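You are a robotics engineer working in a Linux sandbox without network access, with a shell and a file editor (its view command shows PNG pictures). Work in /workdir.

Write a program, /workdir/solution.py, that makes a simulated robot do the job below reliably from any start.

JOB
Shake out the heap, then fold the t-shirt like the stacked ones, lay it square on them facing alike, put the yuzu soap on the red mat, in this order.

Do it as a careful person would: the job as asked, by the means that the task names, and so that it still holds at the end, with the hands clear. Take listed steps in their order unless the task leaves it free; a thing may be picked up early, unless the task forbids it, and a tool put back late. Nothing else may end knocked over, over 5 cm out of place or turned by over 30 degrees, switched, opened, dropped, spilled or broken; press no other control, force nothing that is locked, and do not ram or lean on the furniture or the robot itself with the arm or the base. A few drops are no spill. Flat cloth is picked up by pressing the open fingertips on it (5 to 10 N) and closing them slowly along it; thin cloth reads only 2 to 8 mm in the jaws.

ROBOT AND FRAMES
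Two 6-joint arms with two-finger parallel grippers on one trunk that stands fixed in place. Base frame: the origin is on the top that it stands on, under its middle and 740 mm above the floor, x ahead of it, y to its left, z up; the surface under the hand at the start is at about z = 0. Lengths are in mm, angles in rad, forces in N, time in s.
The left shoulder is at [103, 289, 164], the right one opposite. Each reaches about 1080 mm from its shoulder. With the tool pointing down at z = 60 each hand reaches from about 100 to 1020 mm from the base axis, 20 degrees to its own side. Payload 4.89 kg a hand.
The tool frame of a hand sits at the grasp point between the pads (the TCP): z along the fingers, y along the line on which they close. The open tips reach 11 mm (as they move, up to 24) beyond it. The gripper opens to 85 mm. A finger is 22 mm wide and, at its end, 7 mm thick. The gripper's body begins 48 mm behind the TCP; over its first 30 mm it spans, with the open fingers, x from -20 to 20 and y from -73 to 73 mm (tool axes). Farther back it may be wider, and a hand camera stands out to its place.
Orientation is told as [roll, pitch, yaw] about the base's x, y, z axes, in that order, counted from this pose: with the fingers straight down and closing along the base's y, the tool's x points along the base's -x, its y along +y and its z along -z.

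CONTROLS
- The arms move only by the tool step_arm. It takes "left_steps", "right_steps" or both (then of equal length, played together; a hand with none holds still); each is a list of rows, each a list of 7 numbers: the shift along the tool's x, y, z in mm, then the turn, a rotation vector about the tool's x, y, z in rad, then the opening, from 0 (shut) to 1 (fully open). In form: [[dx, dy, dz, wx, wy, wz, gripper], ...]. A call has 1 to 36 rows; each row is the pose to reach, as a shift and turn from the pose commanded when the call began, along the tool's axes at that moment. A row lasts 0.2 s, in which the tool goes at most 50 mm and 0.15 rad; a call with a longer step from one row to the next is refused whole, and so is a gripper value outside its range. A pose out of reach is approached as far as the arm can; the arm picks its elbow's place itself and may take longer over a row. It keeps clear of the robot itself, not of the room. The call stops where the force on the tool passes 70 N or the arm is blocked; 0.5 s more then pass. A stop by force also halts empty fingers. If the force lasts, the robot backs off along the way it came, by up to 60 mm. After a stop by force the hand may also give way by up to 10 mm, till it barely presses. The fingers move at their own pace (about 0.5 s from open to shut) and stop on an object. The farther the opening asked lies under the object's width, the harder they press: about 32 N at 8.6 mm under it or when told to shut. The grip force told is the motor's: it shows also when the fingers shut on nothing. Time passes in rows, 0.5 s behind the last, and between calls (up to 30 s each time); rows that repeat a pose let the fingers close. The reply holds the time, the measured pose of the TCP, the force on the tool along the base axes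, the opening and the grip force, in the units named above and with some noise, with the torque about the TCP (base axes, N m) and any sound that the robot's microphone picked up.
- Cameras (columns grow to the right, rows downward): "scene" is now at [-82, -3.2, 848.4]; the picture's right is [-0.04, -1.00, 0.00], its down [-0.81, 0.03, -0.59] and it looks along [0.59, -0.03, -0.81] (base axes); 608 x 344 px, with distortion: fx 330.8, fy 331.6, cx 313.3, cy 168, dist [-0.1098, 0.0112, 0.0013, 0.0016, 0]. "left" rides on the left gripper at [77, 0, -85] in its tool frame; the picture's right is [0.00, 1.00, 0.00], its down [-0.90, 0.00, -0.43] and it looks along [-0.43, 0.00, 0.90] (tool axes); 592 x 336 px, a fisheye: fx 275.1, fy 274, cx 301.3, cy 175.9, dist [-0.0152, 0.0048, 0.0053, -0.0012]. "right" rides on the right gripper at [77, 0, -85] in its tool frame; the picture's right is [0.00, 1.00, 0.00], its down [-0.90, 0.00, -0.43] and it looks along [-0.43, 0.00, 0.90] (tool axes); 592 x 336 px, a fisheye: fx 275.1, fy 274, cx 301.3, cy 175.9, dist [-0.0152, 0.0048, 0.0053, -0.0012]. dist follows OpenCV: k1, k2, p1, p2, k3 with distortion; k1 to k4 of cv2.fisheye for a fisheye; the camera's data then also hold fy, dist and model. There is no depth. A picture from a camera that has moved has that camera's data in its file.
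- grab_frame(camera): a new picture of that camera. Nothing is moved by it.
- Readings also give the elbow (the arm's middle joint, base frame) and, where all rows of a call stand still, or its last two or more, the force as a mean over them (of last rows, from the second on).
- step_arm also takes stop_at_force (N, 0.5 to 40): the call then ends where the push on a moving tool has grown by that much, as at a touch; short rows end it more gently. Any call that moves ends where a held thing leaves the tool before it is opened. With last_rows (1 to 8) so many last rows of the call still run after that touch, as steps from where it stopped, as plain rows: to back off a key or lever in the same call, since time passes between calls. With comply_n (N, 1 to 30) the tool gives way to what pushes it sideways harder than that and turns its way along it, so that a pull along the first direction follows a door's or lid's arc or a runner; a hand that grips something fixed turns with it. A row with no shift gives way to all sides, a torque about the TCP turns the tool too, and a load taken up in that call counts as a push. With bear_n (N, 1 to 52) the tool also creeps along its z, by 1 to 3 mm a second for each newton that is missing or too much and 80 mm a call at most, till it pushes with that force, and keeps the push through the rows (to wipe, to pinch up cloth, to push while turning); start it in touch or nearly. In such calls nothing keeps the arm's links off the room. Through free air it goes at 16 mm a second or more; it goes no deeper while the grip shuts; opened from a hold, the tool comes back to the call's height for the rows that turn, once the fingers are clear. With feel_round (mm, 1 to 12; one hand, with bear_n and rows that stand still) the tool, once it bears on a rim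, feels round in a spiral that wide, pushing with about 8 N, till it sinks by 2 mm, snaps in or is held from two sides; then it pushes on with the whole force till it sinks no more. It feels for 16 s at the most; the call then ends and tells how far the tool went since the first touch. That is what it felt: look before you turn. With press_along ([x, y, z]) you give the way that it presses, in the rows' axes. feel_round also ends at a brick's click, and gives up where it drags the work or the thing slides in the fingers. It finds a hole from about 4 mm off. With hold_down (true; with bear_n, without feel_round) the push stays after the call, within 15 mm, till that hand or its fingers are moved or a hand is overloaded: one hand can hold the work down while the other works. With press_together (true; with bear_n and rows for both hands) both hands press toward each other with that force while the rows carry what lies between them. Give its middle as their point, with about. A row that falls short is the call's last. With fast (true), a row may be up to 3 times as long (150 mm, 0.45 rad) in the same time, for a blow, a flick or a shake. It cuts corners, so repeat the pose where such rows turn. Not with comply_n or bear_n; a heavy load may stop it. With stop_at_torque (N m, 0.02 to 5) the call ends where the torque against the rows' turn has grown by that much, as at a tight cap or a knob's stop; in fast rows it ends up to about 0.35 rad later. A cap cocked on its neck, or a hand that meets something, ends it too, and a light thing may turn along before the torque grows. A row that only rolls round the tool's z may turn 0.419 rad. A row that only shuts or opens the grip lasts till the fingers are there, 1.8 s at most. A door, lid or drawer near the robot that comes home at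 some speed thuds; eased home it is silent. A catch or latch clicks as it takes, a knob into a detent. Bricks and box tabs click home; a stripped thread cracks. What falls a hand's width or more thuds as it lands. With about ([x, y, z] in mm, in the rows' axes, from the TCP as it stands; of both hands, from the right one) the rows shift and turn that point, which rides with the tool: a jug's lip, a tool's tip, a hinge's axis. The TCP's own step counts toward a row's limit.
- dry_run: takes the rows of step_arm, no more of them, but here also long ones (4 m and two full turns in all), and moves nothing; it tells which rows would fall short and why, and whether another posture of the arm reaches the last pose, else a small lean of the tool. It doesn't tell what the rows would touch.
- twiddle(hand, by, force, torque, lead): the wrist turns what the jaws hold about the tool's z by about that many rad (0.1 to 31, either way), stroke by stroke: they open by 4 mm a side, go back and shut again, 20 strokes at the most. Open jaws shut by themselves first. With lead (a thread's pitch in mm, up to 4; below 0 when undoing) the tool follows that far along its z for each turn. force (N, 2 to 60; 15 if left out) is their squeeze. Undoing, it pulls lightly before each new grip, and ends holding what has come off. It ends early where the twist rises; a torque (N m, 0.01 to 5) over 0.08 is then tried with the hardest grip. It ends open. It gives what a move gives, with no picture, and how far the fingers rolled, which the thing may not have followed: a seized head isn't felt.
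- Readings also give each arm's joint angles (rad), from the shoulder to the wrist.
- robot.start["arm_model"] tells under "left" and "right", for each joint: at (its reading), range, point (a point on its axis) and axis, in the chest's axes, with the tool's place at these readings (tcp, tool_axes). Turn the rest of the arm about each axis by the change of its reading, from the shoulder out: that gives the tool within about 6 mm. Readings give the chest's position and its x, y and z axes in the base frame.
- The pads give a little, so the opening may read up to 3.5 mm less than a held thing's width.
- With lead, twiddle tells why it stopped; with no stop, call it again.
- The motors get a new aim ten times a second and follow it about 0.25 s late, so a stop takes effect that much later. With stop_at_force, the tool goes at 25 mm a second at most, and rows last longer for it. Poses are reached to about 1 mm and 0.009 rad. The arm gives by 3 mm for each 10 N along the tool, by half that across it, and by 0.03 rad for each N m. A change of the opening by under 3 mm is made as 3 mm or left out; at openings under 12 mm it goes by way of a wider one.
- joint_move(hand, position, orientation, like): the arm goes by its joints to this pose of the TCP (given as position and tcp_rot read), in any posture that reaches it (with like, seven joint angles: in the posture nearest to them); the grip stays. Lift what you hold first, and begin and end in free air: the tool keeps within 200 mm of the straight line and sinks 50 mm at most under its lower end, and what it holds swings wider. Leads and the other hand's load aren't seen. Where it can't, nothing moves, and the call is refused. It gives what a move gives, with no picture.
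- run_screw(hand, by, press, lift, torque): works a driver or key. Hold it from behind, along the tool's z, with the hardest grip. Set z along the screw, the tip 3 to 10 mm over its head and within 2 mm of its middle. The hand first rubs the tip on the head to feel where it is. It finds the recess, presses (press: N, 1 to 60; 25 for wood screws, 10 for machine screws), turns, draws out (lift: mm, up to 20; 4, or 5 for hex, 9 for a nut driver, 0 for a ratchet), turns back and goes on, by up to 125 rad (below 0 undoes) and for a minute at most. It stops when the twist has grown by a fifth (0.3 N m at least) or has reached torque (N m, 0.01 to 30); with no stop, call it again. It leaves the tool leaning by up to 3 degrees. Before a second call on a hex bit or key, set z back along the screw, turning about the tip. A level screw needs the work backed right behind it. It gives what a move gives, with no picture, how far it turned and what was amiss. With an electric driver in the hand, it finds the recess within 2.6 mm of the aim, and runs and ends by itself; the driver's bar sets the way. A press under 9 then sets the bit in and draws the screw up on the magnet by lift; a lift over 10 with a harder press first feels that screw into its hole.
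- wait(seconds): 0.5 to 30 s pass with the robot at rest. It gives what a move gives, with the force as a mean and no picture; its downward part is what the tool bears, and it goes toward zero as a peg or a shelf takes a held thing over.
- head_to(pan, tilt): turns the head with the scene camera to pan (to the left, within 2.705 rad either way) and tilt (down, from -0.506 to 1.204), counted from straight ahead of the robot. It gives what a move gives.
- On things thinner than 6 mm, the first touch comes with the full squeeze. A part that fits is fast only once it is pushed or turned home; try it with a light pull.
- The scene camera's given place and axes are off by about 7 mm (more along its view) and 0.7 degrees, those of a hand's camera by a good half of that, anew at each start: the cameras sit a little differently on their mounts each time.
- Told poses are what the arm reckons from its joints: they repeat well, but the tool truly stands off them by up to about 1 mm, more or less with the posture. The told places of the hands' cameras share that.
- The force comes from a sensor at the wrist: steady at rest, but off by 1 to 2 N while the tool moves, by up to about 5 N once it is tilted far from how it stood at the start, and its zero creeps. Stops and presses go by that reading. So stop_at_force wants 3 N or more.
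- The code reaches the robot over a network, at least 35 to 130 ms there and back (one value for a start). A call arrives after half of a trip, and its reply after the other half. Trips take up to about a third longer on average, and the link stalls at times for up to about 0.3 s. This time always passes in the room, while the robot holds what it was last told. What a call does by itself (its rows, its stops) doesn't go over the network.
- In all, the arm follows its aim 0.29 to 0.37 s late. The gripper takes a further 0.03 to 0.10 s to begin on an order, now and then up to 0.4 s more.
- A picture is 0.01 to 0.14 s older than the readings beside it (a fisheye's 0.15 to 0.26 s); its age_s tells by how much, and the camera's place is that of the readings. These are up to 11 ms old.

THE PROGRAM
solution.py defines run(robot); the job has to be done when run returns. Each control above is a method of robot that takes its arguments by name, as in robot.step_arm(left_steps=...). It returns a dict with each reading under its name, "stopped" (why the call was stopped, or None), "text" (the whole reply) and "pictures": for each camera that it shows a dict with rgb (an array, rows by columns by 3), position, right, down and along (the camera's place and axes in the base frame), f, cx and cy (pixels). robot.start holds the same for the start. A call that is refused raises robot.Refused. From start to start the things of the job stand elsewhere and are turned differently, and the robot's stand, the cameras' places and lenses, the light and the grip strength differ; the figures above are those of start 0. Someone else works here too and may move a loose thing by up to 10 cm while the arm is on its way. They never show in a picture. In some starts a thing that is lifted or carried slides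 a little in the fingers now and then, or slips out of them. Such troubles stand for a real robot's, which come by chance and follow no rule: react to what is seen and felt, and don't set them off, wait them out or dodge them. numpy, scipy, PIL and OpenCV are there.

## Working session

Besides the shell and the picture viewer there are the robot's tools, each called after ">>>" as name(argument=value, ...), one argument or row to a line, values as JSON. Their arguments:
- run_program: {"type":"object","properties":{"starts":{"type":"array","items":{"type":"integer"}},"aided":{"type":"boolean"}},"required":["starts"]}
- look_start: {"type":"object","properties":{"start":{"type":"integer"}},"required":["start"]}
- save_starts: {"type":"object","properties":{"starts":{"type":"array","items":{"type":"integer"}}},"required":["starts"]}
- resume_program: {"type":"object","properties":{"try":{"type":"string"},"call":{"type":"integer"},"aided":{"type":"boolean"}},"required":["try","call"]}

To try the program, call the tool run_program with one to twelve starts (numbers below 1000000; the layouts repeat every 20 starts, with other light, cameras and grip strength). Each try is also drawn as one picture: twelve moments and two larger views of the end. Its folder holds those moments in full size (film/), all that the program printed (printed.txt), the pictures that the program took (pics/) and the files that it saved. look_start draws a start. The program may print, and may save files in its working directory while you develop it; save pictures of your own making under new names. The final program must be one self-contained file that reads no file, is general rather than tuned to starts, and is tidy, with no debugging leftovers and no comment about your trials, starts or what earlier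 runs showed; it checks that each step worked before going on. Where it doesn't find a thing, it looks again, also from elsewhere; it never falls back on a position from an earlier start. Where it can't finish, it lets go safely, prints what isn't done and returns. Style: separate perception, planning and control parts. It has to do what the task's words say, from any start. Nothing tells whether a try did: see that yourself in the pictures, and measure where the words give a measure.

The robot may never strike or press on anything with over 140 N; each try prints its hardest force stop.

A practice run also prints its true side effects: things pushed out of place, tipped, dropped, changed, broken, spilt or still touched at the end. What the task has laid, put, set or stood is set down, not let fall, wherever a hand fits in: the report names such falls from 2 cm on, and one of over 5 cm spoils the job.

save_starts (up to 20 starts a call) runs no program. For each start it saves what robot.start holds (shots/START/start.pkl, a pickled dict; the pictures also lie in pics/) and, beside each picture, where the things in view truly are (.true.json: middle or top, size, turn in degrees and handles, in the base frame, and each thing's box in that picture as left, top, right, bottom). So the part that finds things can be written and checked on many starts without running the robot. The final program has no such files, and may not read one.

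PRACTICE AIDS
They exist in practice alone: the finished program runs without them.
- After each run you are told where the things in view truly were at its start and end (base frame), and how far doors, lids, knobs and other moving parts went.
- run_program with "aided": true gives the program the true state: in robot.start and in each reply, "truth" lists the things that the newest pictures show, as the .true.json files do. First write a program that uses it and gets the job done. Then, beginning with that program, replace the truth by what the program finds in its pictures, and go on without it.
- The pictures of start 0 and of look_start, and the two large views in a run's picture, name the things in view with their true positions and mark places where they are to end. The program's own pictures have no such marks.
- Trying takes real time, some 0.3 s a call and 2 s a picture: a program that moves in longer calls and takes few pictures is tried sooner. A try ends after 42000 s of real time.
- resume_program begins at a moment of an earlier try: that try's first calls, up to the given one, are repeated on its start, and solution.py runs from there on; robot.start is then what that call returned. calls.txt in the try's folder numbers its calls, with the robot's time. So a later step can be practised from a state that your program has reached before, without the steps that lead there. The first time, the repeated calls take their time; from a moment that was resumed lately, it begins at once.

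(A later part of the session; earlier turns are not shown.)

```bash
cd /workdir/dev; cat src/a_base.py src/b_see.py
```

```text
"""Shakes out a heaped t-shirt, folds it like the stacked ones, lays it on them and puts the soap on the mat.

The parts are geometry, perception (pictures to measures), planning (measures to hand paths),
control (hand paths to robot calls) and the job, which strings them together and checks each step.
Lengths are in mm, angles in rad, and places in the base frame.
"""
from collections import namedtuple

import cv2
import numpy as np
from scipy import ndimage
from scipy.spatial.transform import Rotation

LEFT, RIGHT = HANDS = ("left", "right")
OTHER = {LEFT: RIGHT, RIGHT: LEFT}
SIDE = {LEFT: 1.0, RIGHT: -1.0}


class Failed(Exception):
    """A step did not work; the message says what was seen or felt."""


# ---------------------------------------------------------------- geometry

def vec(*values):
    return np.array(values, float)


def norm(v):
    return np.linalg.norm(v, axis=-1)


def unit(v):
    return np.asarray(v, float) / max(norm(v), 1e-9)


def heading(angle):
    return vec(np.cos(angle), np.sin(angle))


def angle_of(v):
    return float(np.arctan2(v[1], v[0]))


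def left_of(v):
    return vec(-v[1], v[0])


def wrap(angle, period=2 * np.pi):
    return (angle + period / 2) % period - period / 2


def at(xy, z):
    return vec(xy[0], xy[1], z)


AHEAD, LEFTWARD = vec(1, 0), vec(0, 1)


class Box(namedtuple("Box", "centre axis length width")):
    """A rectangle on the table; its length runs along the unit vector axis."""

    @classmethod
    def around(cls, points):
        """The smallest rectangle around the points, with the longer side as its length."""
        a, b, c, _ = cv2.boxPoints(cv2.minAreaRect(points.astype(np.float32))).astype(float)
        short, long = sorted((b - a, c - b), key=norm)
        return cls((a + c) / 2, unit(long), norm(long), norm(short))

    def point(self, along=0.0, across=0.0):
        return self.centre + along * self.axis + across * left_of(self.axis)

    def local(self, points):
        """Points as (along, across) from the centre."""
        return (points - self.centre) @ np.stack([self.axis, left_of(self.axis)], -1)

    def corners(self, margin=0.0):
        return np.array([self.point(i * (self.length / 2 + margin), j * (self.width / 2 + margin))
                         for i, j in ((1, 1), (-1, 1), (-1, -1), (1, -1))])


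class Grid:
    """Square cells on the table; the array axes are the base's x and y."""

    def __init__(self, low, high, cell):
        self.low, self.cell = np.asarray(low, float), cell
        axes = [np.arange(a, b, cell) for a, b in zip(self.low, high)]
        self.points = np.stack(np.meshgrid(*axes, indexing="ij"), -1)
        self.shape = self.points.shape[:2]

    def lifted(self, z):
        return np.dstack([self.points, np.full(self.shape, float(z))])

    def sample(self, image, points):
        index = (np.asarray(points, float) - self.low) / self.cell
        values = ndimage.map_coordinates(image.astype(np.float32), index.reshape(-1, 2).T, order=1, mode="nearest")
        return values.reshape(index.shape[:-1])

    def fill(self, polygon):
        mask = np.zeros(self.shape, np.uint8)
        index = (np.asarray(polygon) - self.low)[:, ::-1] / self.cell
        cv2.fillPoly(mask, [np.round(index * 8).astype(np.int32)], 1, shift=3)
        return mask > 0

    def hull(self, mask):
        return self.fill(cv2.convexHull(self.points[mask].astype(np.float32))[:, 0])

    def outline(self, mask):
        """The outer edge of a region, as points in their order."""
        found, _ = cv2.findContours(mask.astype(np.uint8), cv2.RETR_EXTERNAL, cv2.CHAIN_APPROX_NONE)
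        return max(found, key=len)[:, 0, ::-1] * self.cell + self.low

    def area(self, mask):
        return float(mask.sum()) * self.cell ** 2

    def regions(self, mask, least):
        """The connected parts of a mask that cover at least so many square mm, largest first."""
        labels, count = ndimage.label(mask)
        areas = np.bincount(labels.ravel(), minlength=count + 1)[1:] * self.cell ** 2
        return [labels == i + 1 for i in np.argsort(-areas) if areas[i] >= least]


def project(picture, points):
    """Pixels at which base-frame points show in a picture; far outside it where they can't."""
    offset = np.asarray(points, float) - picture["position"]
    x, y, z = (offset @ np.asarray(picture[axis]) for axis in ("right", "down", "along"))
    k = picture["dist"]
    if picture["model"] == "fisheye":
        radius = np.hypot(x, y) + 1e-9
        slant = np.arctan2(radius, z)
        scale = slant * np.polyval([k[3], k[2], k[1], k[0], 1.0], slant ** 2) / radius
        u, v, inside = x * scale, y * scale, slant < 1.0
    else:
        x, y = x / np.maximum(z, 1e-3), y / np.maximum(z, 1e-3)
        r2 = x * x + y * y
        scale = np.polyval([k[4], k[1], k[0], 1.0], r2)
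        u = x * scale + 2 * k[2] * x * y + k[3] * (r2 + 2 * x * x)
        v = y * scale + 2 * k[3] * x * y + k[2] * (r2 + 2 * y * y)
        inside = r2 < 2.6
    pixels = np.stack([picture["cx"] + picture["f"] * u, picture["cy"] + picture["fy"] * v], -1)
    return np.where(inside[..., None], pixels, -1000.0)


# -------------------------------------------------------------- perception

TABLE = Grid((-20, -800), (880, 700), 2.5)
CLOTH_Z, SOAP_Z, MAT_Z, TRAY_Z, STACK_Z = 4.0, 18.0, 6.0, 15.0, 33.0    # heights at which their outlines lie
FINGERS_SHOW_FROM = 0.08    # in a hand's picture, this many rad below the middle
LINK_RADIUS = 68.0

Shirt = namedtuple("Shirt", "points outline prints")


def hidden_by(arms, eye, points):
    """Which of the points the arms, given as chains of thick links, hide from the eye."""
    rays = points[::2, ::2] - eye
    rays /= norm(rays)[..., None]
    hidden = np.zeros(rays.shape[:2], bool)
    for chain in arms:
        for start, end in zip(chain, chain[1:]):
            for centre in np.linspace(start, end, 2 + int(norm(end - start) / 50)) - eye:
                hidden |= rays @ centre > np.sqrt(max(centre @ centre - LINK_RADIUS ** 2, 0))
    return np.kron(hidden, np.ones((2, 2), bool))[:points.shape[0], :points.shape[1]]


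def colour_maps(rgb):
    """Blueness, greenness and lightness as logarithms, counted from the wood in the same picture."""
    red, green, blue = np.moveaxis(cv2.GaussianBlur(rgb.astype(np.float32), (0, 0), 0.6) + 6.0, -1, 0)
    maps = np.log(np.dstack([blue / red, green / red, red + green + blue]))
    wood = (maps[..., 0] < -0.25) & (maps[..., 1] > -0.55) & (maps[..., 2] > np.percentile(maps[..., 2], 90) - 0.9)
    return maps - (np.median(maps[wood], 0) if wood.mean() > 0.02 else np.float32([-0.65, -0.31, 5.85]))


class View:
    """A picture resampled at one base-frame point for each cell of a grid."""

    def __init__(self, picture, grid, points, arms=()):
        self.grid = grid
        pixels = project(picture, points).astype(np.float32)
        rows, columns = picture["rgb"].shape[:2]
        self.seen = ((pixels > 1) & (pixels < (columns - 2, rows - 2))).all(-1)
        self.seen &= ~hidden_by(arms, np.asarray(picture["position"]), points)
        self.clear_of_fingers = (picture["model"] != "fisheye") | (
            pixels[..., 1] < picture["cy"] + FINGERS_SHOW_FROM * picture["fy"])
        maps = cv2.remap(colour_maps(picture["rgb"]), pixels[..., 0], pixels[..., 1], cv2.INTER_LINEAR)
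        self.blue, self.green, self.light = np.moveaxis(maps, -1, 0)

    def parts(self, mask, least):
        """The regions of a mask without specks and holes, largest first."""
        clean = ndimage.binary_opening(mask & self.seen, iterations=2)
        return [ndimage.binary_fill_holes(region) for region in self.grid.regions(clean, least)]

    def contrast(self, channel, span=110.0):
        """A colour map less its surroundings."""
        step = int(span / 11 / self.grid.cell)
        around = ndimage.median_filter(np.where(self.seen, channel, 0)[::step, ::step], 11)
        return channel - cv2.resize(around, channel.shape[::-1])

    def cloths(self, where=True):
        glare = (self.light > 0.4) & (self.blue < 0.85)
        dark = (self.light < -0.6) & (self.blue < 0.75)
        return self.parts((self.blue > 0.55) & ~glare & ~dark & self.clear_of_fingers & where, 2000)

    def prints(self, cloth):
        """The light patches on a cloth."""
        inside = ndimage.binary_erosion(self.grid.hull(cloth), iterations=2)
        pale = self.blue < np.median(self.blue[cloth]) - 0.3
        lighter = self.light > np.median(self.light[cloth]) + 0.3
        return self.parts(inside & lighter & pale & (self.blue > 0.15), 1000)


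def find_table(view):
    """The cells of the table's top."""
    wood = (abs(view.blue) < 0.35) & (abs(view.green) < 0.2) & (view.light > -0.55)
    parts = view.parts(ndimage.binary_opening(wood, iterations=4), 200000)
    return view.grid.hull(parts[0]) if parts else None


def find_mat(view, where=True):
    red = (view.green < -0.5) & (view.light > -0.55)
    whole = [part for part in view.parts(red & where, 4000) if view.seen[ndimage.binary_dilation(part, iterations=2)].all()]
    boxes = [Box.around(view.grid.points[view.grid.hull(part)]) for part in whole]
    return next((box for box in boxes if box.length < 170 and box.width > 60), None)


def find_soap(view, where=True):
    """The soap is a small box with yellow sides and a white label."""
    blue, green, light = map(view.contrast, (view.blue, view.green, view.light))
    yellow = (view.blue < -0.15) & (blue < -0.2) & (view.green > -0.2) & (light > -0.15)
    label = (view.blue < 0.7) & (view.green > -0.05) & (green > 0.07) & (light > 0.3)
    body = ndimage.binary_closing(yellow | label, iterations=2)
    for part in view.parts(body & where, 700):
        box = Box.around(view.grid.points[part])
        rim = ndimage.binary_dilation(part, iterations=2) & (blue < -0.12)
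        if 42 < box.length < 105 and 20 < box.width < 75 and view.grid.area(rim) > 60:
            return box
    return None


def find_stack(view, near):
    """The folded shirt nearest to a place, with its axis toward the collar, and the middle of its print."""
    for cloth in sorted(view.cloths(), key=lambda part: norm(view.grid.points[part].mean(0) - near)):
        box, prints = Box.around(view.grid.points[cloth]), view.prints(cloth)
        if prints and view.grid.area(cloth) > 0.8 * box.length * box.width > 25000:
            emblem = view.grid.points[view.grid.hull(prints[0])].mean(0)
            along, across = box.local(emblem)
            if abs(across) > abs(along):
                box = Box(box.centre, left_of(box.axis), box.width, box.length)
            return box._replace(axis=-np.sign(box.local(emblem)[0]) * box.axis), emblem
    return None


def find_tray(view, stack, mat, table):
    """The dark tray around the stack and the mat, squared to the stack."""
    dark = table & (view.light < -0.5) & (view.green > -0.3) & (view.blue > 0.08)
    under = view.grid.fill(stack.corners(15)) | view.grid.fill(mat.corners(20))
    part = next(part for part in view.parts(dark | under, 1) if (part & under).any())
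    low, high = np.percentile(stack.local(view.grid.points[part]), (0.2, 99.8), axis=0)
    return Box(stack.point(*(low + high) / 2), stack.axis, *(high - low))


def extent(points, origin, outward, offsets=(-8.0, 0.0, 8.0)):
    """How far a cloth reaches from origin along outward, on lines set off to the left; -inf where it isn't met."""
    along, across = (points - origin) @ outward, (points - origin) @ left_of(outward)
    return np.array([along.max(where=abs(across - offset) < 2, initial=-np.inf) for offset in offsets])


def tip_of(points, direction):
    """The end of a cloth in a direction, and the way that this end points."""
    depth = points @ direction
    end = points[depth > depth.max() - 4]
    end = end[len(end) // 2]
    return end, unit(end - points[norm(points - end) < 50].mean(0))


def find_jutting_end(shirt):
    """The point of a heap's outline that has the least cloth around it."""
    return shirt.outline[(norm(shirt.outline[:, None] - shirt.points[None, ::5]) < 95).sum(1).argmin()]


def find_free_sleeve(outline):
    """The tip of the sleeve that juts out beside the deepest notch of an outline, and the way to the other sleeve."""
    contour = np.round(outline).astype(np.int32)
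    notches = cv2.convexityDefects(contour, np.sort(cv2.convexHull(contour, returnPoints=False), 0))
    for first, last, deepest, depth in sorted([] if notches is None else notches[:, 0], key=lambda notch: -notch[3]):
        armpit = outline[deepest]
        (cuff, way), (side, _) = sorted(((first, -1), (last, 1)), key=lambda end: norm(outline[end[0]] - armpit))
        if depth / 256 > 18 and norm(outline[cuff] - armpit) < 130 and armpit[0] < outline[:, 0].max() - 90:
            onward = np.roll(outline, -cuff, 0)[::way][1:]
            onward = onward[:np.argmax(norm(onward - onward[0]) > 150)]
            bulge = abs((onward - onward[0]) @ left_of(unit(onward[-1] - onward[0])))
            tip = onward[bulge.argmax() if bulge.max() > 25 else 0]
            return tip, LEFTWARD * np.sign(armpit[1] - outline[side][1])
    return None


def measure_body(points, axis, stations=np.linspace(40, 200, 9)):
    """The box on the straight sides of a cloth, measured at stations from its rear end, and their unevenness."""
    centre = points.mean(0)
    for _ in range(3):
        rear = centre - axis * np.median(extent(points, centre, -axis, np.linspace(-80, 80, 9)))
        left = extent(points, rear, left_of(axis), -stations)
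        right = extent(points, rear, -left_of(axis), stations)
        if not np.isfinite([*rear, *left, *right]).all():
            return None
        slope, offset = np.polyfit(stations, (left - right) / 2, 1)
        rear, axis = rear + offset * left_of(axis), heading(angle_of(axis) + np.arctan(slope))
        length = np.percentile((points - rear) @ axis, 99.8)
        centre = rear + axis * length / 2
    return Box(centre, axis, length, np.median(left + right)), np.ptp(left + right)


def find_neck(points, body):
    """The middle of the notch between the two corners of the collar."""
    offsets = np.arange(-110.0, 111.0, 2.5)
    top = ndimage.gaussian_filter1d(np.maximum(extent(points, body.centre, body.axis, offsets), 0), 2)
    middles = offsets[abs(offsets) <= 40]
    notch = sum(weight * np.interp(middles + shift, offsets, top)
                for shift, weight in ((-58, 1), (-20, -1), (20, -1), (58, 1), (-90, -0.5), (90, -0.5)))
    return body.point(body.length / 2, middles[notch.argmax()])
```

```bash
cd /workdir/dev; cat src/c_plan.py src/d_control.py
```

```text
# ---------------------------------------------------------------- planning

Goal = namedtuple("Goal", "tip yaw lean opening", defaults=(None,) * 4)
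Goal.__doc__ = """A hand's pose. tip lies between the fingertips, as high as the lower one. At yaw 0 the jaws close
along y. lean is the way and the angle by which the tips are swung out. What is None stays as it is."""
Leg = namedtuple("Leg", "goals pace rows", defaults=(45.0, 1))
Leg.__doc__ = """A straight way to a goal for each hand named, at pace mm a row and in at least so many rows."""
Pinch = namedtuple("Pinch", "anchor outward sideways inset")
Pinch.__doc__ = """One finger presses on the anchor, inset from the cloth's edge; the other sweeps in from outward.
At a corner, sideways points to its second edge."""

CREEP, SLOW, STEADY, BRISK, QUICK = 12.0, 25.0, 45.0, 70.0, 110.0
UPRIGHT = vec(0, 0)
INSET, CORNER_MARGIN, SWEEP = 27.0, 16.0, 18.0    # the outer finger starts SWEEP outside the edge
HOVER_Z = 90.0
LAYING_LEAN = 0.45

OUT_OF_VIEW = {LEFT: Goal(vec(400, 340, 400), 0.0, UPRIGHT, 30.0), RIGHT: Goal(vec(400, -130, 400), 0.0, UPRIGHT, 30.0)}
ASIDE = {LEFT: Goal(vec(380, 610, 280), 0.0, UPRIGHT), RIGHT: Goal(vec(380, -330, 280), 0.0, UPRIGHT)}
HANGING_PLACE = vec(430, 110)
SOAP_REST = Box(vec(160, -170), heading(1.1), 100.0, 100.0)


def rest(rows=2):
    return Leg({}, rows=rows)


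def closing_yaw(hand, way):
    """The yaw at which the jaws close along a way, with the hand's camera turned from the other hand."""
    middle = -SIDE[hand] * np.pi / 4
    return middle + wrap(angle_of(way) - np.pi / 2 - middle, np.pi)


def tip_pinch(points, direction):
    end, outward = tip_of(points, direction)
    return Pinch(end - 31 * outward, outward, None, 31.0)


def pinch_at(points, tip):
    near = points[norm(points - tip) < 55]
    return tip_pinch(near, unit(tip - near.mean(0)))


def corner_pinch(points, outward, sideways, inset=INSET, aim=None):
    """A pinch across the edge toward outward, at its corner toward sideways."""
    corner = points[np.argmax(points @ (outward + sideways if aim is None else aim))]
    guess = Pinch(corner - inset * outward - CORNER_MARGIN * sideways, outward, sideways, inset)
    return refit(guess, points) or guess


def end_pinches(points, outward, inset=INSET, left_way=LEFTWARD):
    """A pinch for each hand at the corners of the cloth's end toward outward."""
    return share_out([corner_pinch(points, outward, way * left_of(outward), inset) for way in (1, -1)], left_way)


def side_pinches(points, axis, outward):
    """A pinch for each hand on one side of a flat shirt: at the corner of the hem and at the sleeve."""
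    pinches = corner_pinch(points, outward, -axis), corner_pinch(points, outward, axis, aim=outward + 0.55 * axis)
    return share_out(pinches, -np.sign(outward[1]) * AHEAD)


def refit(pinch, points):
    """The pinch where these points of the cloth put it; None if they show no such edge near it."""
    near = points[norm(points - pinch.anchor) < 75]
    if len(near) < 100:
        return None
    if pinch.sideways is None:
        return tip_pinch(near, pinch.outward)
    anchor = pinch.anchor
    for way, gap in 2 * ((pinch.sideways, CORNER_MARGIN), (pinch.outward, pinch.inset)):
        reach = np.median(extent(near, anchor - 30 * way, way)) - 30
        anchor = anchor + way * (reach - gap if np.isfinite(reach) else 0)
    return pinch._replace(anchor=anchor) if norm(anchor - pinch.anchor) < 40 else None


def share_out(pinches, left_way=LEFTWARD):
    """Two pinches by hand: the left one takes that which lies farther along left_way."""
    return dict(zip(HANDS, sorted(pinches, key=lambda pinch: -pinch.anchor @ left_way)))


def over_pinches(pinches, z, open_by=1.0):
    openings = {hand: open_by * (pinch.inset + SWEEP) for hand, pinch in pinches.items()}
    return {hand: Goal(at(pinch.anchor + pinch.outward * (openings[hand] / 2 + 1), z), closing_yaw(hand, pinch.outward),
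                       UPRIGHT, openings[hand]) for hand, pinch in pinches.items()}


def closing_legs(pinches, z):
    """The jaws close while the finger on the anchor stays in its place."""
    return [Leg(over_pinches(pinches, z, open_by)) for open_by in np.linspace(1, 0, 8)[1:]]


def shifted(goals, by, opening=None):
    return {hand: Goal(goal.tip + by, opening=opening) for hand, goal in goals.items()}


def shaking_legs(goals):
    return [Leg(shifted(goals, vec(swing, 0, -0.7 * abs(swing))), QUICK) for swing in (50, -50, 50, 0)]


def trailing_legs(hand, holds, z):
    """One hand lifts the shirt, shakes it and, from height z, draws it out on the table; the other lets go."""
    other, side = OTHER[hand], SIDE[hand]
    top = {hand: Goal(vec(430, 100 - 240 * side, 690), 0.0, vec(0, -1.1 * side))}
    end = vec(430, 420, 120) if hand == LEFT else vec(430, -160, 170)
    return [Leg({hand: Goal(at(holds, 120)), other: Goal(opening=40.0)}, BRISK, 2),
            Leg({hand: Goal(at((holds + top[hand].tip[:2]) / 2, 400), 0.0, vec(0, -0.6 * side)), other: ASIDE[other]}, BRISK),
            Leg(top, BRISK), *shaking_legs(top), Leg({hand: Goal(at(top[hand].tip, z))}, BRISK),
            Leg({hand: Goal(end, lean=vec(0, -0.5 * side)), other: OUT_OF_VIEW[other]}, 60.0), rest(1)]


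class Span(namedtuple("Span", "width twists")):
    """Both hands on one edge: how far apart they are, and each one's yaw against the way that they face."""

    @classmethod
    def of(cls, goals):
        across = (goals[LEFT].tip - goals[RIGHT].tip)[:2]
        facing = angle_of(-left_of(across))
        return cls(norm(across), {hand: goals[hand].yaw - facing for hand in HANDS})

    def goals(self, middle, z, forward=AHEAD, lean=0.0):
        """The hands side by side, their tips swung back by lean."""
        return {hand: Goal(at(middle + SIDE[hand] * self.width / 2 * left_of(forward), z),
                           angle_of(forward) + self.twists[hand], -lean * forward) for hand in HANDS}


def roomy_place(room, wish, forward, needs):
    """The place near a wish from which each point (along, across, margin) has its margin of free table around it."""
    along, across, margins = np.transpose(needs)
    places = Grid(wish - 100, wish + 101, 5.0).points.reshape(-1, 2)
    points = places[:, None] + along[:, None] * forward + across[:, None] * left_of(forward)
    lack = np.maximum(margins - TABLE.sample(room, points), 0).sum(1)
    return places[np.argmin(norm(places - wish) + 5 * lack)]


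def laying_legs(span, length, end, forward, floor=0.0, drag=30.0):
    """A cloth that hangs by length is laid forward, and dragged a little so that it ends taut."""
    return [Leg(span.goals(end - (length + drag) * forward, floor + length + 12, forward, 0.3), 55.0), rest(3),
            Leg(span.goals(end - 0.6 * drag * forward, floor + 22, forward, LAYING_LEAN), 40.0),
            Leg(span._replace(width=span.width - 4).goals(end, floor + 11, forward, LAYING_LEAN), CREEP)]


def turning_legs(span, length):
    """A hanging cloth is turned by a quarter and put down, so that the held edge lies ahead, free to be taken anew."""
    middle, forward = vec(455, 170), -LEFTWARD
    return [Leg(span.goals(middle, length + 25, heading(-np.pi / 4)), BRISK),
            Leg(span.goals(middle, length + 25, forward), BRISK),
            Leg(span.goals(middle - 10 * forward, 240, forward, 0.2), BRISK),
            Leg(span.goals(middle + 195 * forward, 22, forward, LAYING_LEAN)),
            Leg(span._replace(width=span.width - 4).goals(middle + 215 * forward, 11, forward, LAYING_LEAN), CREEP)]


def leaving_legs(goals, forward):
    """The jaws open and draw off forward, so that the edge slides from them and falls flat."""
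    return [Leg(shifted(goals, at(10 * forward, 0), 30.0), rows=2),
            Leg(shifted(goals, at(45 * forward, LEAVING_RISE)), 18.0),
            Leg({hand: Goal(goal.tip + at(35 * forward, 110), lean=UPRIGHT) for hand, goal in goals.items()}, BRISK)]


LEAVING_RISE = 14.0


def folding_legs(goals, radii, inward, z, rise):
    """Each hand swings inward over a fold line that lies its radius away, and comes down at height z."""
    steps = 8 if max(radii.values()) < 150 else 12
    return [Leg({hand: Goal(at(goal.tip[:2] + inward * radii[hand] * (1 - np.cos(np.pi * share)),
                               3 + (z - 3) * share + rise * radii[hand] * np.sin(np.pi * share)),
                            lean=-inward * LAYING_LEAN * share) for hand, goal in goals.items()})
            for share in np.arange(1, steps + 1) / steps]


def lifting_legs(goals, inward, length):
    """A folded shirt is drawn up by one end without dragging the other."""
    return [Leg(shifted(goals, at(inward * length * share, length * share ** 0.8)), 35.0) for share in (0.1, 0.4, 0.7, 1.0)]


def way_round_heap(points):
    """Places on the near side of the heap."""
    near, left = max(points[:, 0].min() - 50, 190), max(points[:, 1].max() + 50, 300)
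    return [vec(420, left), vec(near + 60, left - 40), vec(near, left - 140), vec(near, 0)]


def way_round_stack(stack, mat):
    """Places on the near side of the stack."""
    before = -stack.length / 2 - 45
    return [stack.point(before, stack.width / 2), stack.point(before, stack.local(mat.centre)[1] + 30)]


def carrying_legs(hand, foot, start, way, target, z):
    """A low carry along that part of a way which still lies ahead; it ends squared to the target."""
    ahead = [place for place in way if norm(place - target.centre) < norm(start - target.centre)]
    return [Leg({hand: Goal(at(start, z))}), *(Leg({hand: Goal(at(place, z), angle_of(place - foot[:2]))}) for place in ahead),
            Leg({hand: Goal(at(target.centre, z), closing_yaw(hand, left_of(target.axis)))})]


# ----------------------------------------------------------------- control

FULL_OPENING, FINGER_WIDTH, FINGER_THICKNESS = 85.0, 22.0, 7.0
TCP_TO_WRIST = 242.0
NEAREST, FARTHEST, ARM_LENGTH, ARM_OFFSET, WRIST_OFFSET = 262.0, 905.0, 785.0, 127.0, 100.0
YAW_RANGE = 2.95
ROW_SHIFT, ROW_TURN, FAST_FACTOR, MOST_ROWS = 49.0, 0.145, 3.0, 36


def tool_axes(yaw=0.0, lean=UPRIGHT):
    upright = Rotation.from_euler("z", yaw).as_matrix() @ np.diag([-1.0, 1.0, -1.0])
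    return Rotation.from_rotvec([lean[1], -lean[0], 0.0]).as_matrix() @ upright


def tip_reach(opening):
    """How far the fingertips reach beyond the TCP at this opening."""
    return np.sqrt(57.15 ** 2 - (opening / 2 - 5) ** 2) - 33.0


def tcp_pose(goal):
    axes = tool_axes(goal.yaw, goal.lean)
    drop = abs(axes[2, 0]) * FINGER_WIDTH / 2 + abs(axes[2, 1]) * (goal.opening / 2 + FINGER_THICKNESS)
    return goal.tip + vec(0, 0, drop) - tip_reach(goal.opening) * axes[:, 2], axes


def within_reach(goal, foot, side):
    """The goal with the least change of lean and yaw that lets the arm on this foot get there."""
    def wrists(leans):
        angles = norm(leans)[:, None]
        along = np.hstack([leans * np.sinc(angles / np.pi), -np.cos(angles)])
        return goal.tip - (TCP_TO_WRIST + tip_reach(goal.opening)) * along - foot

    def excess(leans):
        wrist = wrists(leans)
        farthest = np.hypot(WRIST_OFFSET + np.sqrt(np.maximum(ARM_LENGTH ** 2 - wrist[:, 2] ** 2, 0)), ARM_OFFSET)
        radius = norm(wrist[:, :2])
        return radius - np.clip(radius, NEAREST, np.minimum(farthest, FARTHEST))

    helpful = unit(goal.tip[:2] - foot[:2]) * np.sign(excess(goal.lean[None])[0])
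    leans = goal.lean * np.linspace(1, 0 if goal.lean @ helpful < 0 else 1, 40)[:, None]
    pitch = heading(goal.yaw)    # leaning this way keeps both fingertips level
    way = unit(0.8 * pitch * (pitch @ helpful) + 0.2 * helpful)
    leans = np.vstack([leans, leans[-1] + way * np.linspace(0, 0.9, 90)[:, None]])
    lean = leans[np.argmin(abs(excess(leans)))]
    wrist = wrists(lean[None])[0, :2]
    swing = angle_of(wrist) + side * np.arcsin(min(ARM_OFFSET / norm(wrist), 1))
    return goal._replace(lean=lean, yaw=np.clip(goal.yaw, swing - YAW_RANGE, swing + YAW_RANGE))


class Arms:
    """Moves both hands along legs and keeps the newest readings."""

    def __init__(self, robot):
        self.robot = robot
        self.reading = robot.start
        self.feet = {hand: self.links(hand)[1] for hand in HANDS}
        self.sent = {hand: self._measured(hand) for hand in HANDS}
        self.aim = {}
        for hand, (position, axes) in self.sent.items():
            opening = min(self.opening(hand), FULL_OPENING)
            self.aim[hand] = Goal(position + tip_reach(opening) * axes[:, 2], angle_of(-axes[:2, 0]), UPRIGHT, opening)

    def time(self):
        return self.reading["time_s"]

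    def opening(self, hand):
        return float(self.reading[hand + "_gripper_width"])

    def holds(self, hand):
        """Whether the jaws are told to shut and have something between them."""
        return self.aim[hand].opening < 1 and self.opening(hand) > 0.6

    def links(self, hand):
        """Points along an arm, from its foot to the TCP, as a chain of straight links."""
        model = self.robot.start["arm_model"][hand]
        turn, shift = np.eye(3), vec(*self.reading["chest position"])
        points = []
        for point, axis, zero, now in zip(model["point"], model["axis"], model["at"], self.reading[hand + "_joint angles"]):
            points.append(turn @ point + shift)
            step = Rotation.from_rotvec(turn @ axis * (now - zero)).as_matrix()
            turn, shift = step @ turn, step @ (shift - points[-1]) + points[-1]
        foot, shoulder, _, elbow, wrist, knuckle, _ = points
        inward = shoulder - foot
        position, axes = self._measured(hand)
        return [at(foot, 0), foot, foot + 1.15 * inward, shoulder, elbow + inward, elbow, wrist, knuckle,
                position - TCP_TO_WRIST * axes[:, 2], position]

    def picture(self, camera):
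        return self.robot.grab_frame(camera=camera)["pictures"][camera]

    def turn_head(self, pan, tilt):
        if norm(vec(pan, tilt) - self.reading["head pan, tilt"]) > 0.03:
            self.reading = self.robot.head_to(pan=pan, tilt=tilt)

    def move(self, *legs, **options):
        """Follows the legs. Tells whether a touch that was asked for ended them; any other stop is a failure."""
        fast = max(leg.pace for leg in legs) > STEADY
        path = self._path(legs, FAST_FACTOR if fast else 1.0)
        if fast:
            options["fast"] = True
        for indices in np.array_split(np.arange(len(path)), -(-len(path) // MOST_ROWS)):
            rows = path[indices[0]:indices[-1] + 1]
            self.reading = self.robot.step_arm(**self._steps(rows), **options)
            stopped = self.reading["stopped"]
            missed = max([self._update_aim(hand, rows, "bear_n" in options) for hand in rows[0]])
            if stopped and "stop_at_force" in options and "as was asked" in stopped:
                return True
            if stopped or missed > 25:
                raise Failed(stopped or "a hand did not get where it was sent")
        return False

    def _measured(self, hand):
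        turn = Rotation.from_euler("xyz", self.reading[hand + "_tcp_rot"]).as_matrix()
        return vec(*self.reading[hand + "_position"]), turn @ tool_axes()

    def _row(self, hand, start, end, share):
        goal = Goal(*(a + share * (b - a) for a, b in zip(start, end)))
        return goal, tcp_pose(within_reach(goal, self.feet[hand], SIDE[hand]))

    def _path(self, legs, factor):
        """For each row, the goal and the TCP's pose of each hand that the legs name."""
        hands = [hand for hand in HANDS if any(hand in leg.goals for leg in legs)] or HANDS
        path = [{hand: (self.aim[hand], self.sent[hand]) for hand in hands}]
        for leg in legs:
            start = {hand: path[-1][hand][0] for hand in hands}
            end = {hand: Goal(*(old if new is None else new for old, new in zip(goal, leg.goals.get(hand, Goal()))))
                   for hand, goal in start.items()}
            need = max(max(norm(end[h].tip - start[h].tip),
                           330 * np.hypot(end[h].yaw - start[h].yaw, norm(end[h].lean - start[h].lean))) for h in hands)
            count = max(leg.rows, int(np.ceil(need / leg.pace)))
            for share in np.arange(1, count + 1) / count:
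                path += self._bridge(path[-1], {h: self._row(h, start[h], end[h], share) for h in hands}, factor)
        return path[1:]

    @staticmethod
    def _bridge(before, after, factor):
        """The row after, led in by as many rows as the limits on a row's step ask for."""
        steps = {hand: (position - before[hand][1][0], Rotation.from_matrix(before[hand][1][1].T @ axes).as_rotvec())
                 for hand, (_, (position, axes)) in after.items()}
        need = max(max(norm(shift) / ROW_SHIFT, norm(turn) / ROW_TURN) for shift, turn in steps.values())
        count = int(need / factor) + 1
        return [{hand: (after[hand][0], (before[hand][1][0] + share * shift,
                                         before[hand][1][1] @ Rotation.from_rotvec(share * turn).as_matrix()))
                 for hand, (shift, turn) in steps.items()} for share in np.arange(1, count + 1) / count]

    def _steps(self, rows):
        steps = {}
        for hand in rows[0]:
            origin, frame = self.sent[hand]
            steps[hand + "_steps"] = [
                [*(frame.T @ (position - origin)).tolist(), *Rotation.from_matrix(frame.T @ axes).as_rotvec().tolist(),
                 float(np.clip(goal.opening / FULL_OPENING, 0, 1))] for goal, (position, axes) in (row[hand] for row in rows)]
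        return steps

    def _update_aim(self, hand, rows, crept):
        """Notes where the hand now stands commanded, and tells by how much it missed its last row."""
        measured = self._measured(hand)
        goal, pose = rows[-1][hand]
        missed = norm(measured[0] - pose[0])
        if self.reading["stopped"]:
            goal, pose = min((row[hand] for row in rows), key=lambda row: norm(measured[0] - row[1][0]))
        cut_short = self.reading["stopped"] or missed > 25 or "short by" in self.reading["text"]
        at_ease = (len(rows) > 1 and norm(pose[0] - rows[-2][hand][1][0]) < 0.5
                   and norm(vec(*self.reading[hand + "_ft_force"])) < 3)
        if cut_short or crept:
            goal = goal._replace(tip=goal.tip + measured[0] - pose[0])
        self.aim[hand], self.sent[hand] = goal, measured if cut_short or crept or at_ease else pose
        return missed
```

```bash
cd /workdir/dev; cat src/e_job.py src/x_dev.py
```

```text
class Eyes:
    """Takes pictures and hands them to the perception."""

    def __init__(self, arms):
        self.arms = arms
        self.free = np.ones(TABLE.shape, bool)    # the table's top less the tray

    def scene(self, *heights):
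        picture, links = self.arms.picture("scene"), [self.arms.links(hand) for hand in HANDS]
        return [View(picture, TABLE, TABLE.lifted(z), links) for z in heights]

    def close_up(self, hand, centre, reach, *heights):
        picture, grid = self.arms.picture(hand), Grid(centre - reach, centre + reach, 1.5)
        return [View(picture, grid, grid.lifted(z)) for z in heights]

    def shirt(self):
        view, = self.scene(CLOTH_Z)
        cloths = view.cloths(self.free)
        return Shirt(TABLE.points[cloths[0]], TABLE.outline(cloths[0]), view.prints(cloths[0])) if cloths else None

    def cloth_near(self, hand, place):
        view, = self.close_up(hand, place, 110, CLOTH_Z)
        cloths = view.cloths(TABLE.sample(self.free, view.grid.points) > 0.5)
        return view.grid.points[cloths[0]] if cloths else np.empty((0, 2))

    def hanging_print(self):
        """Whether the shirt that hangs between the hands shows its print to the robot."""
        grid = Grid((0, HANGING_PLACE[1] - 200), (500, HANGING_PLACE[1] + 200), 2.5)
        points = grid.lifted(HANGING_PLACE[0])[..., ::-1]
        view = View(self.arms.picture("scene"), grid, points, [self.arms.links(hand) for hand in HANDS])
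        return any(view.prints(cloth) for cloth in view.cloths()[:1])


# --------------------------------------------------------------------- job

HEAD_POSES = ((0.08, 1.03), (-0.2, 0.95), (0.35, 0.95))
TIME_LIMIT = 900.0
TWO_LAYERS, ALL_LAYERS = 1.8, 5.0    # least readings of the jaws on the shirt, and on the folded shirt
SHIRT_LENGTH, SHIRT_WIDTH, SLEEVE_SPAN = 475.0, 345.0, 520.0
UNTWISTED = {LEFT: 0.0, RIGHT: 0.0}


class Job:
    """The steps of the job. Each stage of the shirt's way checks how it lies, acts, and returns the next stage."""

    def __init__(self, robot):
        self.arms = Arms(robot)
        self.eyes = Eyes(self.arms)
        self.table = self.room = self.stack = self.mat = None
        self.lays = 0

    # Looking.

    def survey(self):
        """Finds the table, the mat, the stack and the tray."""
        self.arms.move(Leg(OUT_OF_VIEW, QUICK))
        for pose in HEAD_POSES:
            self.arms.turn_head(*pose)
            ground, mat_level, tray_level, stack_level = self.eyes.scene(0.0, MAT_Z, TRAY_Z, STACK_Z)
            self.table = find_table(ground)
            self.mat = self.table is not None and find_mat(mat_level, self.table)
            self.stack, _ = self.mat and find_stack(stack_level, self.mat.centre) or (None, None)
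            if self.stack:
                tray = find_tray(tray_level, self.stack, self.mat, self.table)
                self.eyes.free = self.table & ~TABLE.fill(tray.corners(5)) & (TABLE.points[..., 0] > 110)
                self.room = ndimage.distance_transform_edt(self.eyes.free) * TABLE.cell
                return
        raise Failed("the stack and the mat were not found")

    def look_at_shirt(self):
        for goals, pose in zip((OUT_OF_VIEW, ASIDE, ASIDE), HEAD_POSES):
            self.arms.move(Leg(goals, QUICK), rest(1))
            self.arms.turn_head(*pose)
            shirt = self.eyes.shirt()
            if shirt:
                return shirt
        raise Failed("the shirt was not found")

    def look_at_stack(self):
        """Measures the stack and the mat from above; tells where the top shirt's print lies."""
        for back, z in ((0, 390), (60, 430), (-40, 350)):
            above = Goal(at(self.stack.point(-back), z), angle_of(self.stack.axis), UPRIGHT, FULL_OPENING)
            self.arms.move(Leg({RIGHT: above}, BRISK), rest(2))
            stack_level, mat_level = self.eyes.close_up(RIGHT, self.stack.centre, 330, STACK_Z, MAT_Z)
            self.mat = find_mat(mat_level) or self.mat
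            found = find_stack(stack_level, self.stack.centre)
            if found:
                return found
        raise Failed("no squarely folded shirt shows on top of the stack")

    # Handling the soap.

    def search_soap(self, hand, places):
        for place in places:
            self.arms.move(Leg({hand: Goal(at(place, 260), 0.0, UPRIGHT, 75.0)}, BRISK), rest(2))
            soap = find_soap(*self.eyes.close_up(hand, place, 240, SOAP_Z))
            if soap:
                return soap
        raise Failed("the soap was not found")

    def take_soap(self, hand, soap):
        """Comes down in steps, follows the soap where it is seen anew, and grips it across its width."""
        for z in (110, 55, 55, 55):
            above = Goal(at(soap.centre, z), closing_yaw(hand, left_of(soap.axis)), UPRIGHT, 75.0)
            self.arms.move(Leg({hand: above}, BRISK), rest(2))
            before, soap = soap, find_soap(*self.eyes.close_up(hand, soap.centre, 170, SOAP_Z)) or soap
            if z < 100 and norm(soap.centre - before.centre) < 10:
                break
        self.arms.move(Leg({hand: Goal(at(soap.centre, 42), closing_yaw(hand, left_of(soap.axis)))}))
        if self.arms.move(Leg({hand: Goal(at(soap.centre, 5))}), stop_at_force=5):
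            if self.arms.aim[hand].tip[2] > 14:
                raise Failed("a finger came down on the soap")
            self.arms.move(Leg(shifted({hand: self.arms.aim[hand]}, vec(0, 0, 4))))
        for opening in (33.0, 19.0):
            self.arms.move(Leg({hand: Goal(opening=opening)}), rest(1))
            if opening + 2 < self.arms.opening(hand) < 45:
                return
        raise Failed("the jaws did not close on the soap")

    def move_soap(self, hand, place, way, target, z):
        """Carries the soap at height z and sets it down; takes it up again till it is seen within the target."""
        for _ in range(6):
            soap = self.search_soap(hand, [place, place + 110 * AHEAD, place + 120 * LEFTWARD, place - 120 * LEFTWARD])
            goal = target()
            if (abs(goal.local(soap.centre)) < vec(goal.length, goal.width) / 2 - 30).all():
                return
            try:
                self.take_soap(hand, soap)
                self.arms.move(*carrying_legs(hand, self.arms.feet[hand], self.arms.aim[hand].tip[:2], way, goal, z))
                self.arms.move(Leg({hand: Goal(at(goal.centre, -2))}), stop_at_force=4)
            except Failed:
                pass
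            place = self.arms.aim[hand].tip[:2]
            self.arms.move(Leg({hand: Goal(opening=65.0)}), rest(1), Leg({hand: Goal(at(place, 100))}))
        raise Failed("the soap could not be put in its place")

    def park_soap(self):
        """The soap lies where the shirt has to be spread, so it waits at a place that both hands reach."""
        heap = self.look_at_shirt()
        soap = find_soap(*self.eyes.scene(SOAP_Z), self.table)
        soap = soap or self.search_soap(LEFT, [vec(x, y) for y in (400, 150) for x in (600, 400)])
        self.move_soap(LEFT, soap.centre, way_round_heap(heap.points), lambda: SOAP_REST, 22)

    def put_soap_on_mat(self):
        def mat():
            self.mat = find_mat(*self.eyes.close_up(RIGHT, self.mat.centre, 200, MAT_Z)) or self.mat
            return self.mat

        self.move_soap(RIGHT, SOAP_REST.centre, way_round_stack(self.stack, self.mat), mat, 42)

    # Handling the shirt.

    def pinch(self, pinches, least=TWO_LAYERS):
        """Pinches up the cloth at each place, as the hand's own camera sees it; an empty hand tries again."""
        idle = {hand: ASIDE[hand] for hand in HANDS if not self.arms.holds(hand)}
        self.arms.move(Leg({**idle, **over_pinches(pinches, 170)}, QUICK))
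        for _ in range(3):
            self.arms.move(Leg(over_pinches(pinches, HOVER_Z), BRISK), rest(2))
            pinches = {hand: refit(pinch, self.eyes.cloth_near(hand, pinch.anchor)) or pinch for hand, pinch in pinches.items()}
            self.arms.move(Leg(over_pinches(pinches, 24)), Leg(over_pinches(pinches, 4), SLOW))
            self.arms.move(rest(2), *closing_legs(pinches, 4), bear_n=7)
            pinches = {hand: pinch for hand, pinch in pinches.items() if self.arms.opening(hand) < least}
            if not pinches:
                return
            self.arms.move(Leg(over_pinches(pinches, 10), rows=2))
        raise Failed("the jaws did not get hold of the cloth")

    def trail(self, hand):
        """Shakes the shirt in one hand and trails it over the table; gives a pinch at what hung lowest."""
        for z in (690, 440):
            self.arms.move(*trailing_legs(hand, self.arms.aim[hand].tip[:2], z))
            shirt = self.eyes.shirt()
            pinch = shirt and tip_pinch(shirt.points, -SIDE[hand] * LEFTWARD)
            if pinch and norm(pinch.anchor - self.arms.aim[hand].tip[:2]) > 190:
                return pinch
        raise Failed("the shirt does not hang out")

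    def hang(self, length, twists=None):
        """Lifts the shirt by both hands, draws it taut between them and shakes it."""
        span, z = Span.of(self.arms.aim), length + 26
        span = Span(max(span.width - 12, 200), twists or span.twists)
        self.arms.move(Leg(shifted(self.arms.aim, vec(0, 0, 70)), BRISK), Leg(span.goals(HANGING_PLACE, z), BRISK), rest(1))
        if not self.arms.move(Leg(span._replace(width=640).goals(HANGING_PLACE, z)), stop_at_force=3):
            raise Failed("the shirt did not come taut between the hands")
        span = span._replace(width=Span.of(self.arms.aim).width - 9)
        goals = span.goals(HANGING_PLACE, z)
        self.arms.move(Leg(goals), *shaking_legs(goals), rest(1))
        return span

    def lay(self, span, length, wish, forward, needs=()):
        """Lays the hanging shirt out on the free part of the table, with the held edge near a wished place."""
        end = roomy_place(self.room, wish, forward, [(INSET, way * span.width / 2, 35) for way in (1, -1)] + list(needs))
        self.arms.move(*laying_legs(span, length, end, forward))
        self.arms.move(*leaving_legs(self.arms.aim, forward))

    def fold(self, pinches, line, inward, z, rise):
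        """Folds the cloth at the pinches over the line through a point."""
        radii = {hand: (line - pinch.anchor) @ inward for hand, pinch in pinches.items()}
        self.pinch(pinches)
        self.arms.move(*folding_legs(self.arms.aim, radii, inward, z, rise), rest(1))
        self.arms.move(*leaving_legs(self.arms.aim, inward))

    def put_down(self):
        """Whatever the hands still hold is set down in the middle of the table."""
        self.arms.move(Leg({hand: Goal(at(goal.tip, max(goal.tip[2], 120))) for hand, goal in self.arms.aim.items()}))
        holding = [hand for hand in HANDS if self.arms.holds(hand)]
        span = Span(200.0 if len(holding) == 2 else 0.0, UNTWISTED)
        self.arms.move(Leg({hand: ASIDE[hand]._replace(opening=40.0) for hand in HANDS if hand not in holding}, BRISK))
        for z, opening in ((560, None), (40, None), (45, 40.0), (200, None)) if holding else ():
            goals = span.goals(vec(470, 150), z)
            self.arms.move(Leg({hand: goals[hand]._replace(opening=opening) for hand in holding}, BRISK, 2))

    # The stages of the shirt's way.

    def shake_out(self):
        shirt = self.look_at_shirt()
        return self.spread_across(shirt, find_jutting_end(shirt), 2)

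    def spread_across(self, shirt, tip, regrasps):
        """The hands take turns at the shirt's lowest end, which brings them to two far corners, and lay it out."""
        hand = RIGHT if tip[1] < 300 else LEFT
        self.pinch({hand: pinch_at(shirt.points, tip)})
        for _ in range(regrasps):
            self.pinch({OTHER[hand]: self.trail(hand)})
            hand = OTHER[hand]
        self.lay(self.hang(340, UNTWISTED), 340, vec(655, 140), AHEAD)
        return self.spread_by_sleeves

    def spread_by_sleeves(self):
        """Laid out by its sleeves, the shirt shows both corners of its hem."""
        shirt = self.look_at_shirt()
        sleeve = find_free_sleeve(shirt.outline)
        if not sleeve:
            return self.shake_out
        tip, way = sleeve
        other, _ = tip_of(shirt.points[shirt.points[:, 0] > shirt.points[:, 0].max() - 70], way)
        if norm(other - tip) < 0.85 * SLEEVE_SPAN:
            return self.spread_across(shirt, tip, 1)
        self.pinch(share_out([pinch_at(shirt.points, end) for end in (tip, other)]))
        span, forward = self.hang(370, UNTWISTED), heading(0.2)
        if span.width < 0.8 * SLEEVE_SPAN:
            raise Failed("the hands do not hold the sleeves")
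        self.lay(span, 370, vec(660, 140), forward, [(-370, -SHIRT_WIDTH / 2, 40)])
        self.lays = 0
        return lambda: self.spread_by_hem(self.look_at_shirt(), forward)

    def spread_by_hem(self, shirt, axis, left_way=LEFTWARD):
        """Lays the shirt flat on its front with the collar toward the robot, after a half turn if it needs one."""
        self.lays += 1
        self.pinch(end_pinches(shirt.points, -axis, left_way=left_way))
        length = SHIRT_LENGTH - 12
        span = self.hang(length)
        if self.lays > 4 or not 0.7 < span.width / SHIRT_WIDTH < 1.1:
            raise Failed("the shirt does not come flat by its hem")
        if self.eyes.hanging_print():
            self.arms.move(*turning_legs(span, length))
            self.arms.move(*leaving_legs(self.arms.aim, -LEFTWARD))
            return lambda: self.spread_by_hem(self.look_at_shirt(), LEFTWARD, -AHEAD)
        self.lay(span, length, vec(655, 110), AHEAD, [(-350, -240, 15)])
        return self.fold_sides

    def fold_sides(self):
        """Folds both sides in, sleeves and all, to the width of the stacked shirts."""
        shirt = self.look_at_shirt()
        body, unevenness = measure_body(shirt.points, -AHEAD) or (None, None)
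        if not body or shirt.prints or body.length < SHIRT_LENGTH - 17 or body.width < SHIRT_WIDTH - 17 or unevenness > 18:
            return self.spread_by_hem(shirt, -AHEAD)
        left = -left_of(body.axis)
        middle = body.point(0, body.local(find_neck(shirt.points, body))[1] / 2)
        self.fold(side_pinches(shirt.points, body.axis, left), middle + left * self.stack.width / 2, -left, 12, 0.78)
        shirt = self.look_at_shirt()
        edge = np.median(extent(shirt.points, middle, left, np.linspace(-190, 190, 11)))
        if not abs(edge - self.stack.width / 2) < 45:
            raise Failed("the first side did not fold over")
        line = middle + left * (edge - self.stack.width)
        self.fold(side_pinches(shirt.points, body.axis, -left), line, left, 15, 0.78)
        return lambda: self.fold_in_half(body.axis)

    def fold_in_half(self, axis):
        shirt = self.look_at_shirt()
        strip, _ = measure_body(shirt.points, axis, np.linspace(40, 400, 13)) or (None, None)
        if not strip or abs(strip.width - self.stack.width) > 50:
            raise Failed("the second side did not fold over")
        outward = strip.axis if VARIANT != 1 else -strip.axis
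        self.fold(end_pinches(shirt.points, outward, 30.0), strip.point(-5), -outward, 20, 0.6)
        return lambda: self.put_on_stack(-strip.axis)

    def put_on_stack(self, axis):
        """Carries the folded shirt by two corners and lays it on the stack, collar on collar."""
        shirt = self.look_at_shirt()
        packet, _ = measure_body(shirt.points, axis) or (None, None)
        if not packet or abs(packet.length - self.stack.length) > 70:
            raise Failed("the shirt did not fold in half")
        self.stack, emblem = self.look_at_stack()
        outward, inset = packet.axis if VARIANT == 0 else -packet.axis, 38.0 if VARIANT != 2 else 28.0
        pinches = end_pinches(shirt.points, outward, inset)
        along, across = packet.local(np.mean([pinch.anchor for pinch in pinches.values()], 0))
        self.pinch(pinches, TWO_LAYERS)
        span, length = Span.of(self.arms.aim), packet.length / 2 + abs(along)
        forward = self.stack.axis if VARIANT != 2 else -self.stack.axis
        end = self.stack.point(0, across) + abs(along) * forward
        self.arms.move(*lifting_legs(self.arms.aim, -outward, length))
        if VARIANT == 2:
            span = Span(span.width, span.twists)
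            self.arms.move(Leg(shifted(self.arms.aim, vec(0, 0, 75))), Leg(span.goals(end - length * forward, length + 80, -forward)))
            self.arms.move(*back_laying_legs(span, length, end, forward, 46.0, 15.0))
        else:
            self.arms.move(Leg(shifted(self.arms.aim, vec(0, 0, 75))), Leg(span.goals(end - length * forward, length + 80, forward)))
            self.arms.move(*laying_legs(span, length, end, forward, 46.0, 15.0))
        self.arms.move(*leaving_legs(self.arms.aim, forward))
        self.arms.move(Leg({hand: Goal(at(goal.tip, 260)) for hand, goal in self.arms.aim.items()}, BRISK), Leg(OUT_OF_VIEW, QUICK))
        return None

    def fold_and_stack(self):
        stage, restarts = self.shake_out, 0
        while stage:
            if self.arms.time() > TIME_LIMIT or restarts > 8:
                raise Failed("the shirt did not come right")
            try:
                stage = stage()
            except Failed:
                self.put_down()
                stage, restarts = self.shake_out, restarts + 1

    def check_stack(self):
        try:
            pile, emblem = self.look_at_stack()
        except Failed:
            pass

    def withdraw(self):
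        self.arms.move(Leg({hand: Goal(at(goal.tip, max(goal.tip[2], 260)), opening=60.0) for hand, goal in self.arms.aim.items()}, BRISK))


def back_laying_legs(span, length, end, forward, floor=0.0, drag=30.0):
    return [Leg(span.goals(end - (length + drag) * forward, floor + length + 12, -forward, -0.3), 55.0), rest(3),
            Leg(span.goals(end - 0.6 * drag * forward, floor + 22, -forward, -LAYING_LEAN), 40.0),
            Leg(span._replace(width=span.width - 4).goals(end, floor + 11, -forward, -LAYING_LEAN), CREEP)]


def run(robot):
    job = Job(robot)
    steps = [("find the stack and the mat", job.survey), ("clear the soap out of the way", job.park_soap),
             ("shake out, fold and stack the t-shirt", job.fold_and_stack), ("check", job.check_stack),
             ("put the soap on the mat", job.put_soap_on_mat)]
    while steps:
        try:
            steps[0][1]()
        except (Failed, robot.Refused) as reason:
            print(f"Not done: {'; '.join(name for name, _ in steps)}. Reason: {reason}.")
            break
        steps.pop(0)
    job.withdraw()


import pickle, time, sys, traceback
STARTS=%STARTS%
_run=run
def run(robot):
    G=globals(); t0=time.time(); f=open('log.txt','w'); S={'n':0,'T':{},'job':None}
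    p=vec(*robot.start['left_position'],*robot.start['right_position']); idx=int(np.argmin([norm(p-q) for q in np.array(STARTS)]))
    np.set_printoptions(precision=2,suppress=True,linewidth=250)
    def log(*a): print(*a,file=f,flush=True)
    def where():
        fr=sys._getframe(); names=[]
        while fr:
            if isinstance(fr.f_locals.get('self'),Job) and fr.f_code.co_name not in('<lambda>','<dictcomp>','fold_and_stack'): names.append(fr.f_code.co_name); S['job']=fr.f_locals['self']
            fr=fr.f_back
        return '.'.join(names[::-1])
    def truth(r):
        for t in r.get('truth') or []:
            k=t['name']
            if k.startswith('folded'): k+=str(int(t.get('centre',t.get('top',[0,0,0]))[2]//12))
            S['T'][k]=t
    class Proxy:
        start=robot.start; Refused=robot.Refused; head_to=staticmethod(robot.head_to)
        def step_arm(s,**k):
            r=robot.step_arm(**k)
            log(f"  t={r['time_s']} real={time.time()-t0:.0f} {where()}",*[f"{h[0]}:{np.round(r[h+'_position'])} F{np.round(r[h+'_ft_force'])} w{r[h+'_gripper_width']}" for h in HANDS],str(r['stopped'] or '')[:110],*[l[:200] for l in r['text'].split('\n') if 'sound' in l or 'short by' in l])
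            return r
        def grab_frame(s,camera,tag=''):
            r=robot.grab_frame(camera=camera); truth(r); S['n']+=1; w=where(); A=S['job'].arms; name=f"d{S['n']:03d}_{w}{tag}_{camera}"
            pickle.dump(dict(pic=r['pictures'][camera],truth=dict(S['T']),reading={k:v for k,v in A.reading.items() if k not in('pictures','text')},links=[A.links(h) for h in HANDS]),open(name+'.pkl','wb'))
            t=S['T'].get('blue t-shirt'); log('PIC',name,*([t.get('lies_open'),t.get('own_corners'),t.get('neck')] if t and camera=='scene' else []))
            return r
    P=Proxy(); truth(robot.start)
    def show(v):
        if isinstance(v,np.ndarray): return str(v) if v.size<5 else '..'
        if isinstance(v,(tuple,list)): return '('+' '.join(map(show,v))+')'
        if isinstance(v,dict): return '{'+' '.join(k[0]+':'+show(x) for k,x in v.items())+'}'
        return f'{v:.2f}' if isinstance(v,float) else str(v)
    def watch(owner,name,before=None,after=None,tell=True):
        g=G[name] if owner is None else getattr(owner,name)
        def w(*a,**k):
            if before: before()
            r=g(*a,**k)
            if tell: log('=',name,show(r))
            if after: after()
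            return r
        G.__setitem__(name,w) if owner is None else setattr(owner,name,w)
    pics=lambda tag,*cams:lambda:[P.grab_frame(c,tag) for c in cams]
    late=lambda fn:lambda:fn() if any(k in where() for k in('fold','put_on','hem')) else None
    for n in('find_mat','find_soap','find_stack','find_tray','measure_body','find_neck','find_free_sleeve','find_jutting_end','roomy_place','end_pinches','side_pinches'): watch(None,n)
    g=refit
    def refit2(pinch,points):
        r=g(pinch,points)
        if sys._getframe(1).f_code.co_name!='corner_pinch': log('= refit',show(pinch.anchor),'->',r and show(r.anchor-pinch.anchor))
        return r
    G['refit']=refit2
    watch(Job,'hang',after=pics('+hang','scene')); watch(Eyes,'hanging_print')
    watch(Job,'pinch',after=late(pics('+held',*HANDS)),tell=False)
    watch(None,'leaving_legs',before=late(pics('+down','scene',*HANDS)),tell=False)
    for n in('laying_legs','back_laying_legs'): watch(None,n,before=lambda:'put_on' in where() and pics('+up','scene',RIGHT)(),tell=False)
    watch(Job,'withdraw',after=pics('+end','scene'),tell=False)
    Failed.__init__=lambda s,m:log('FAILED',where(),m)
    G.update(%SETTINGS%); log('idx',idx,%SETTINGS%)
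    try: _run(P)
    except Exception: log(traceback.format_exc()); print(traceback.format_exc()[-600:])
    log('TRUTH',S['T'])
```

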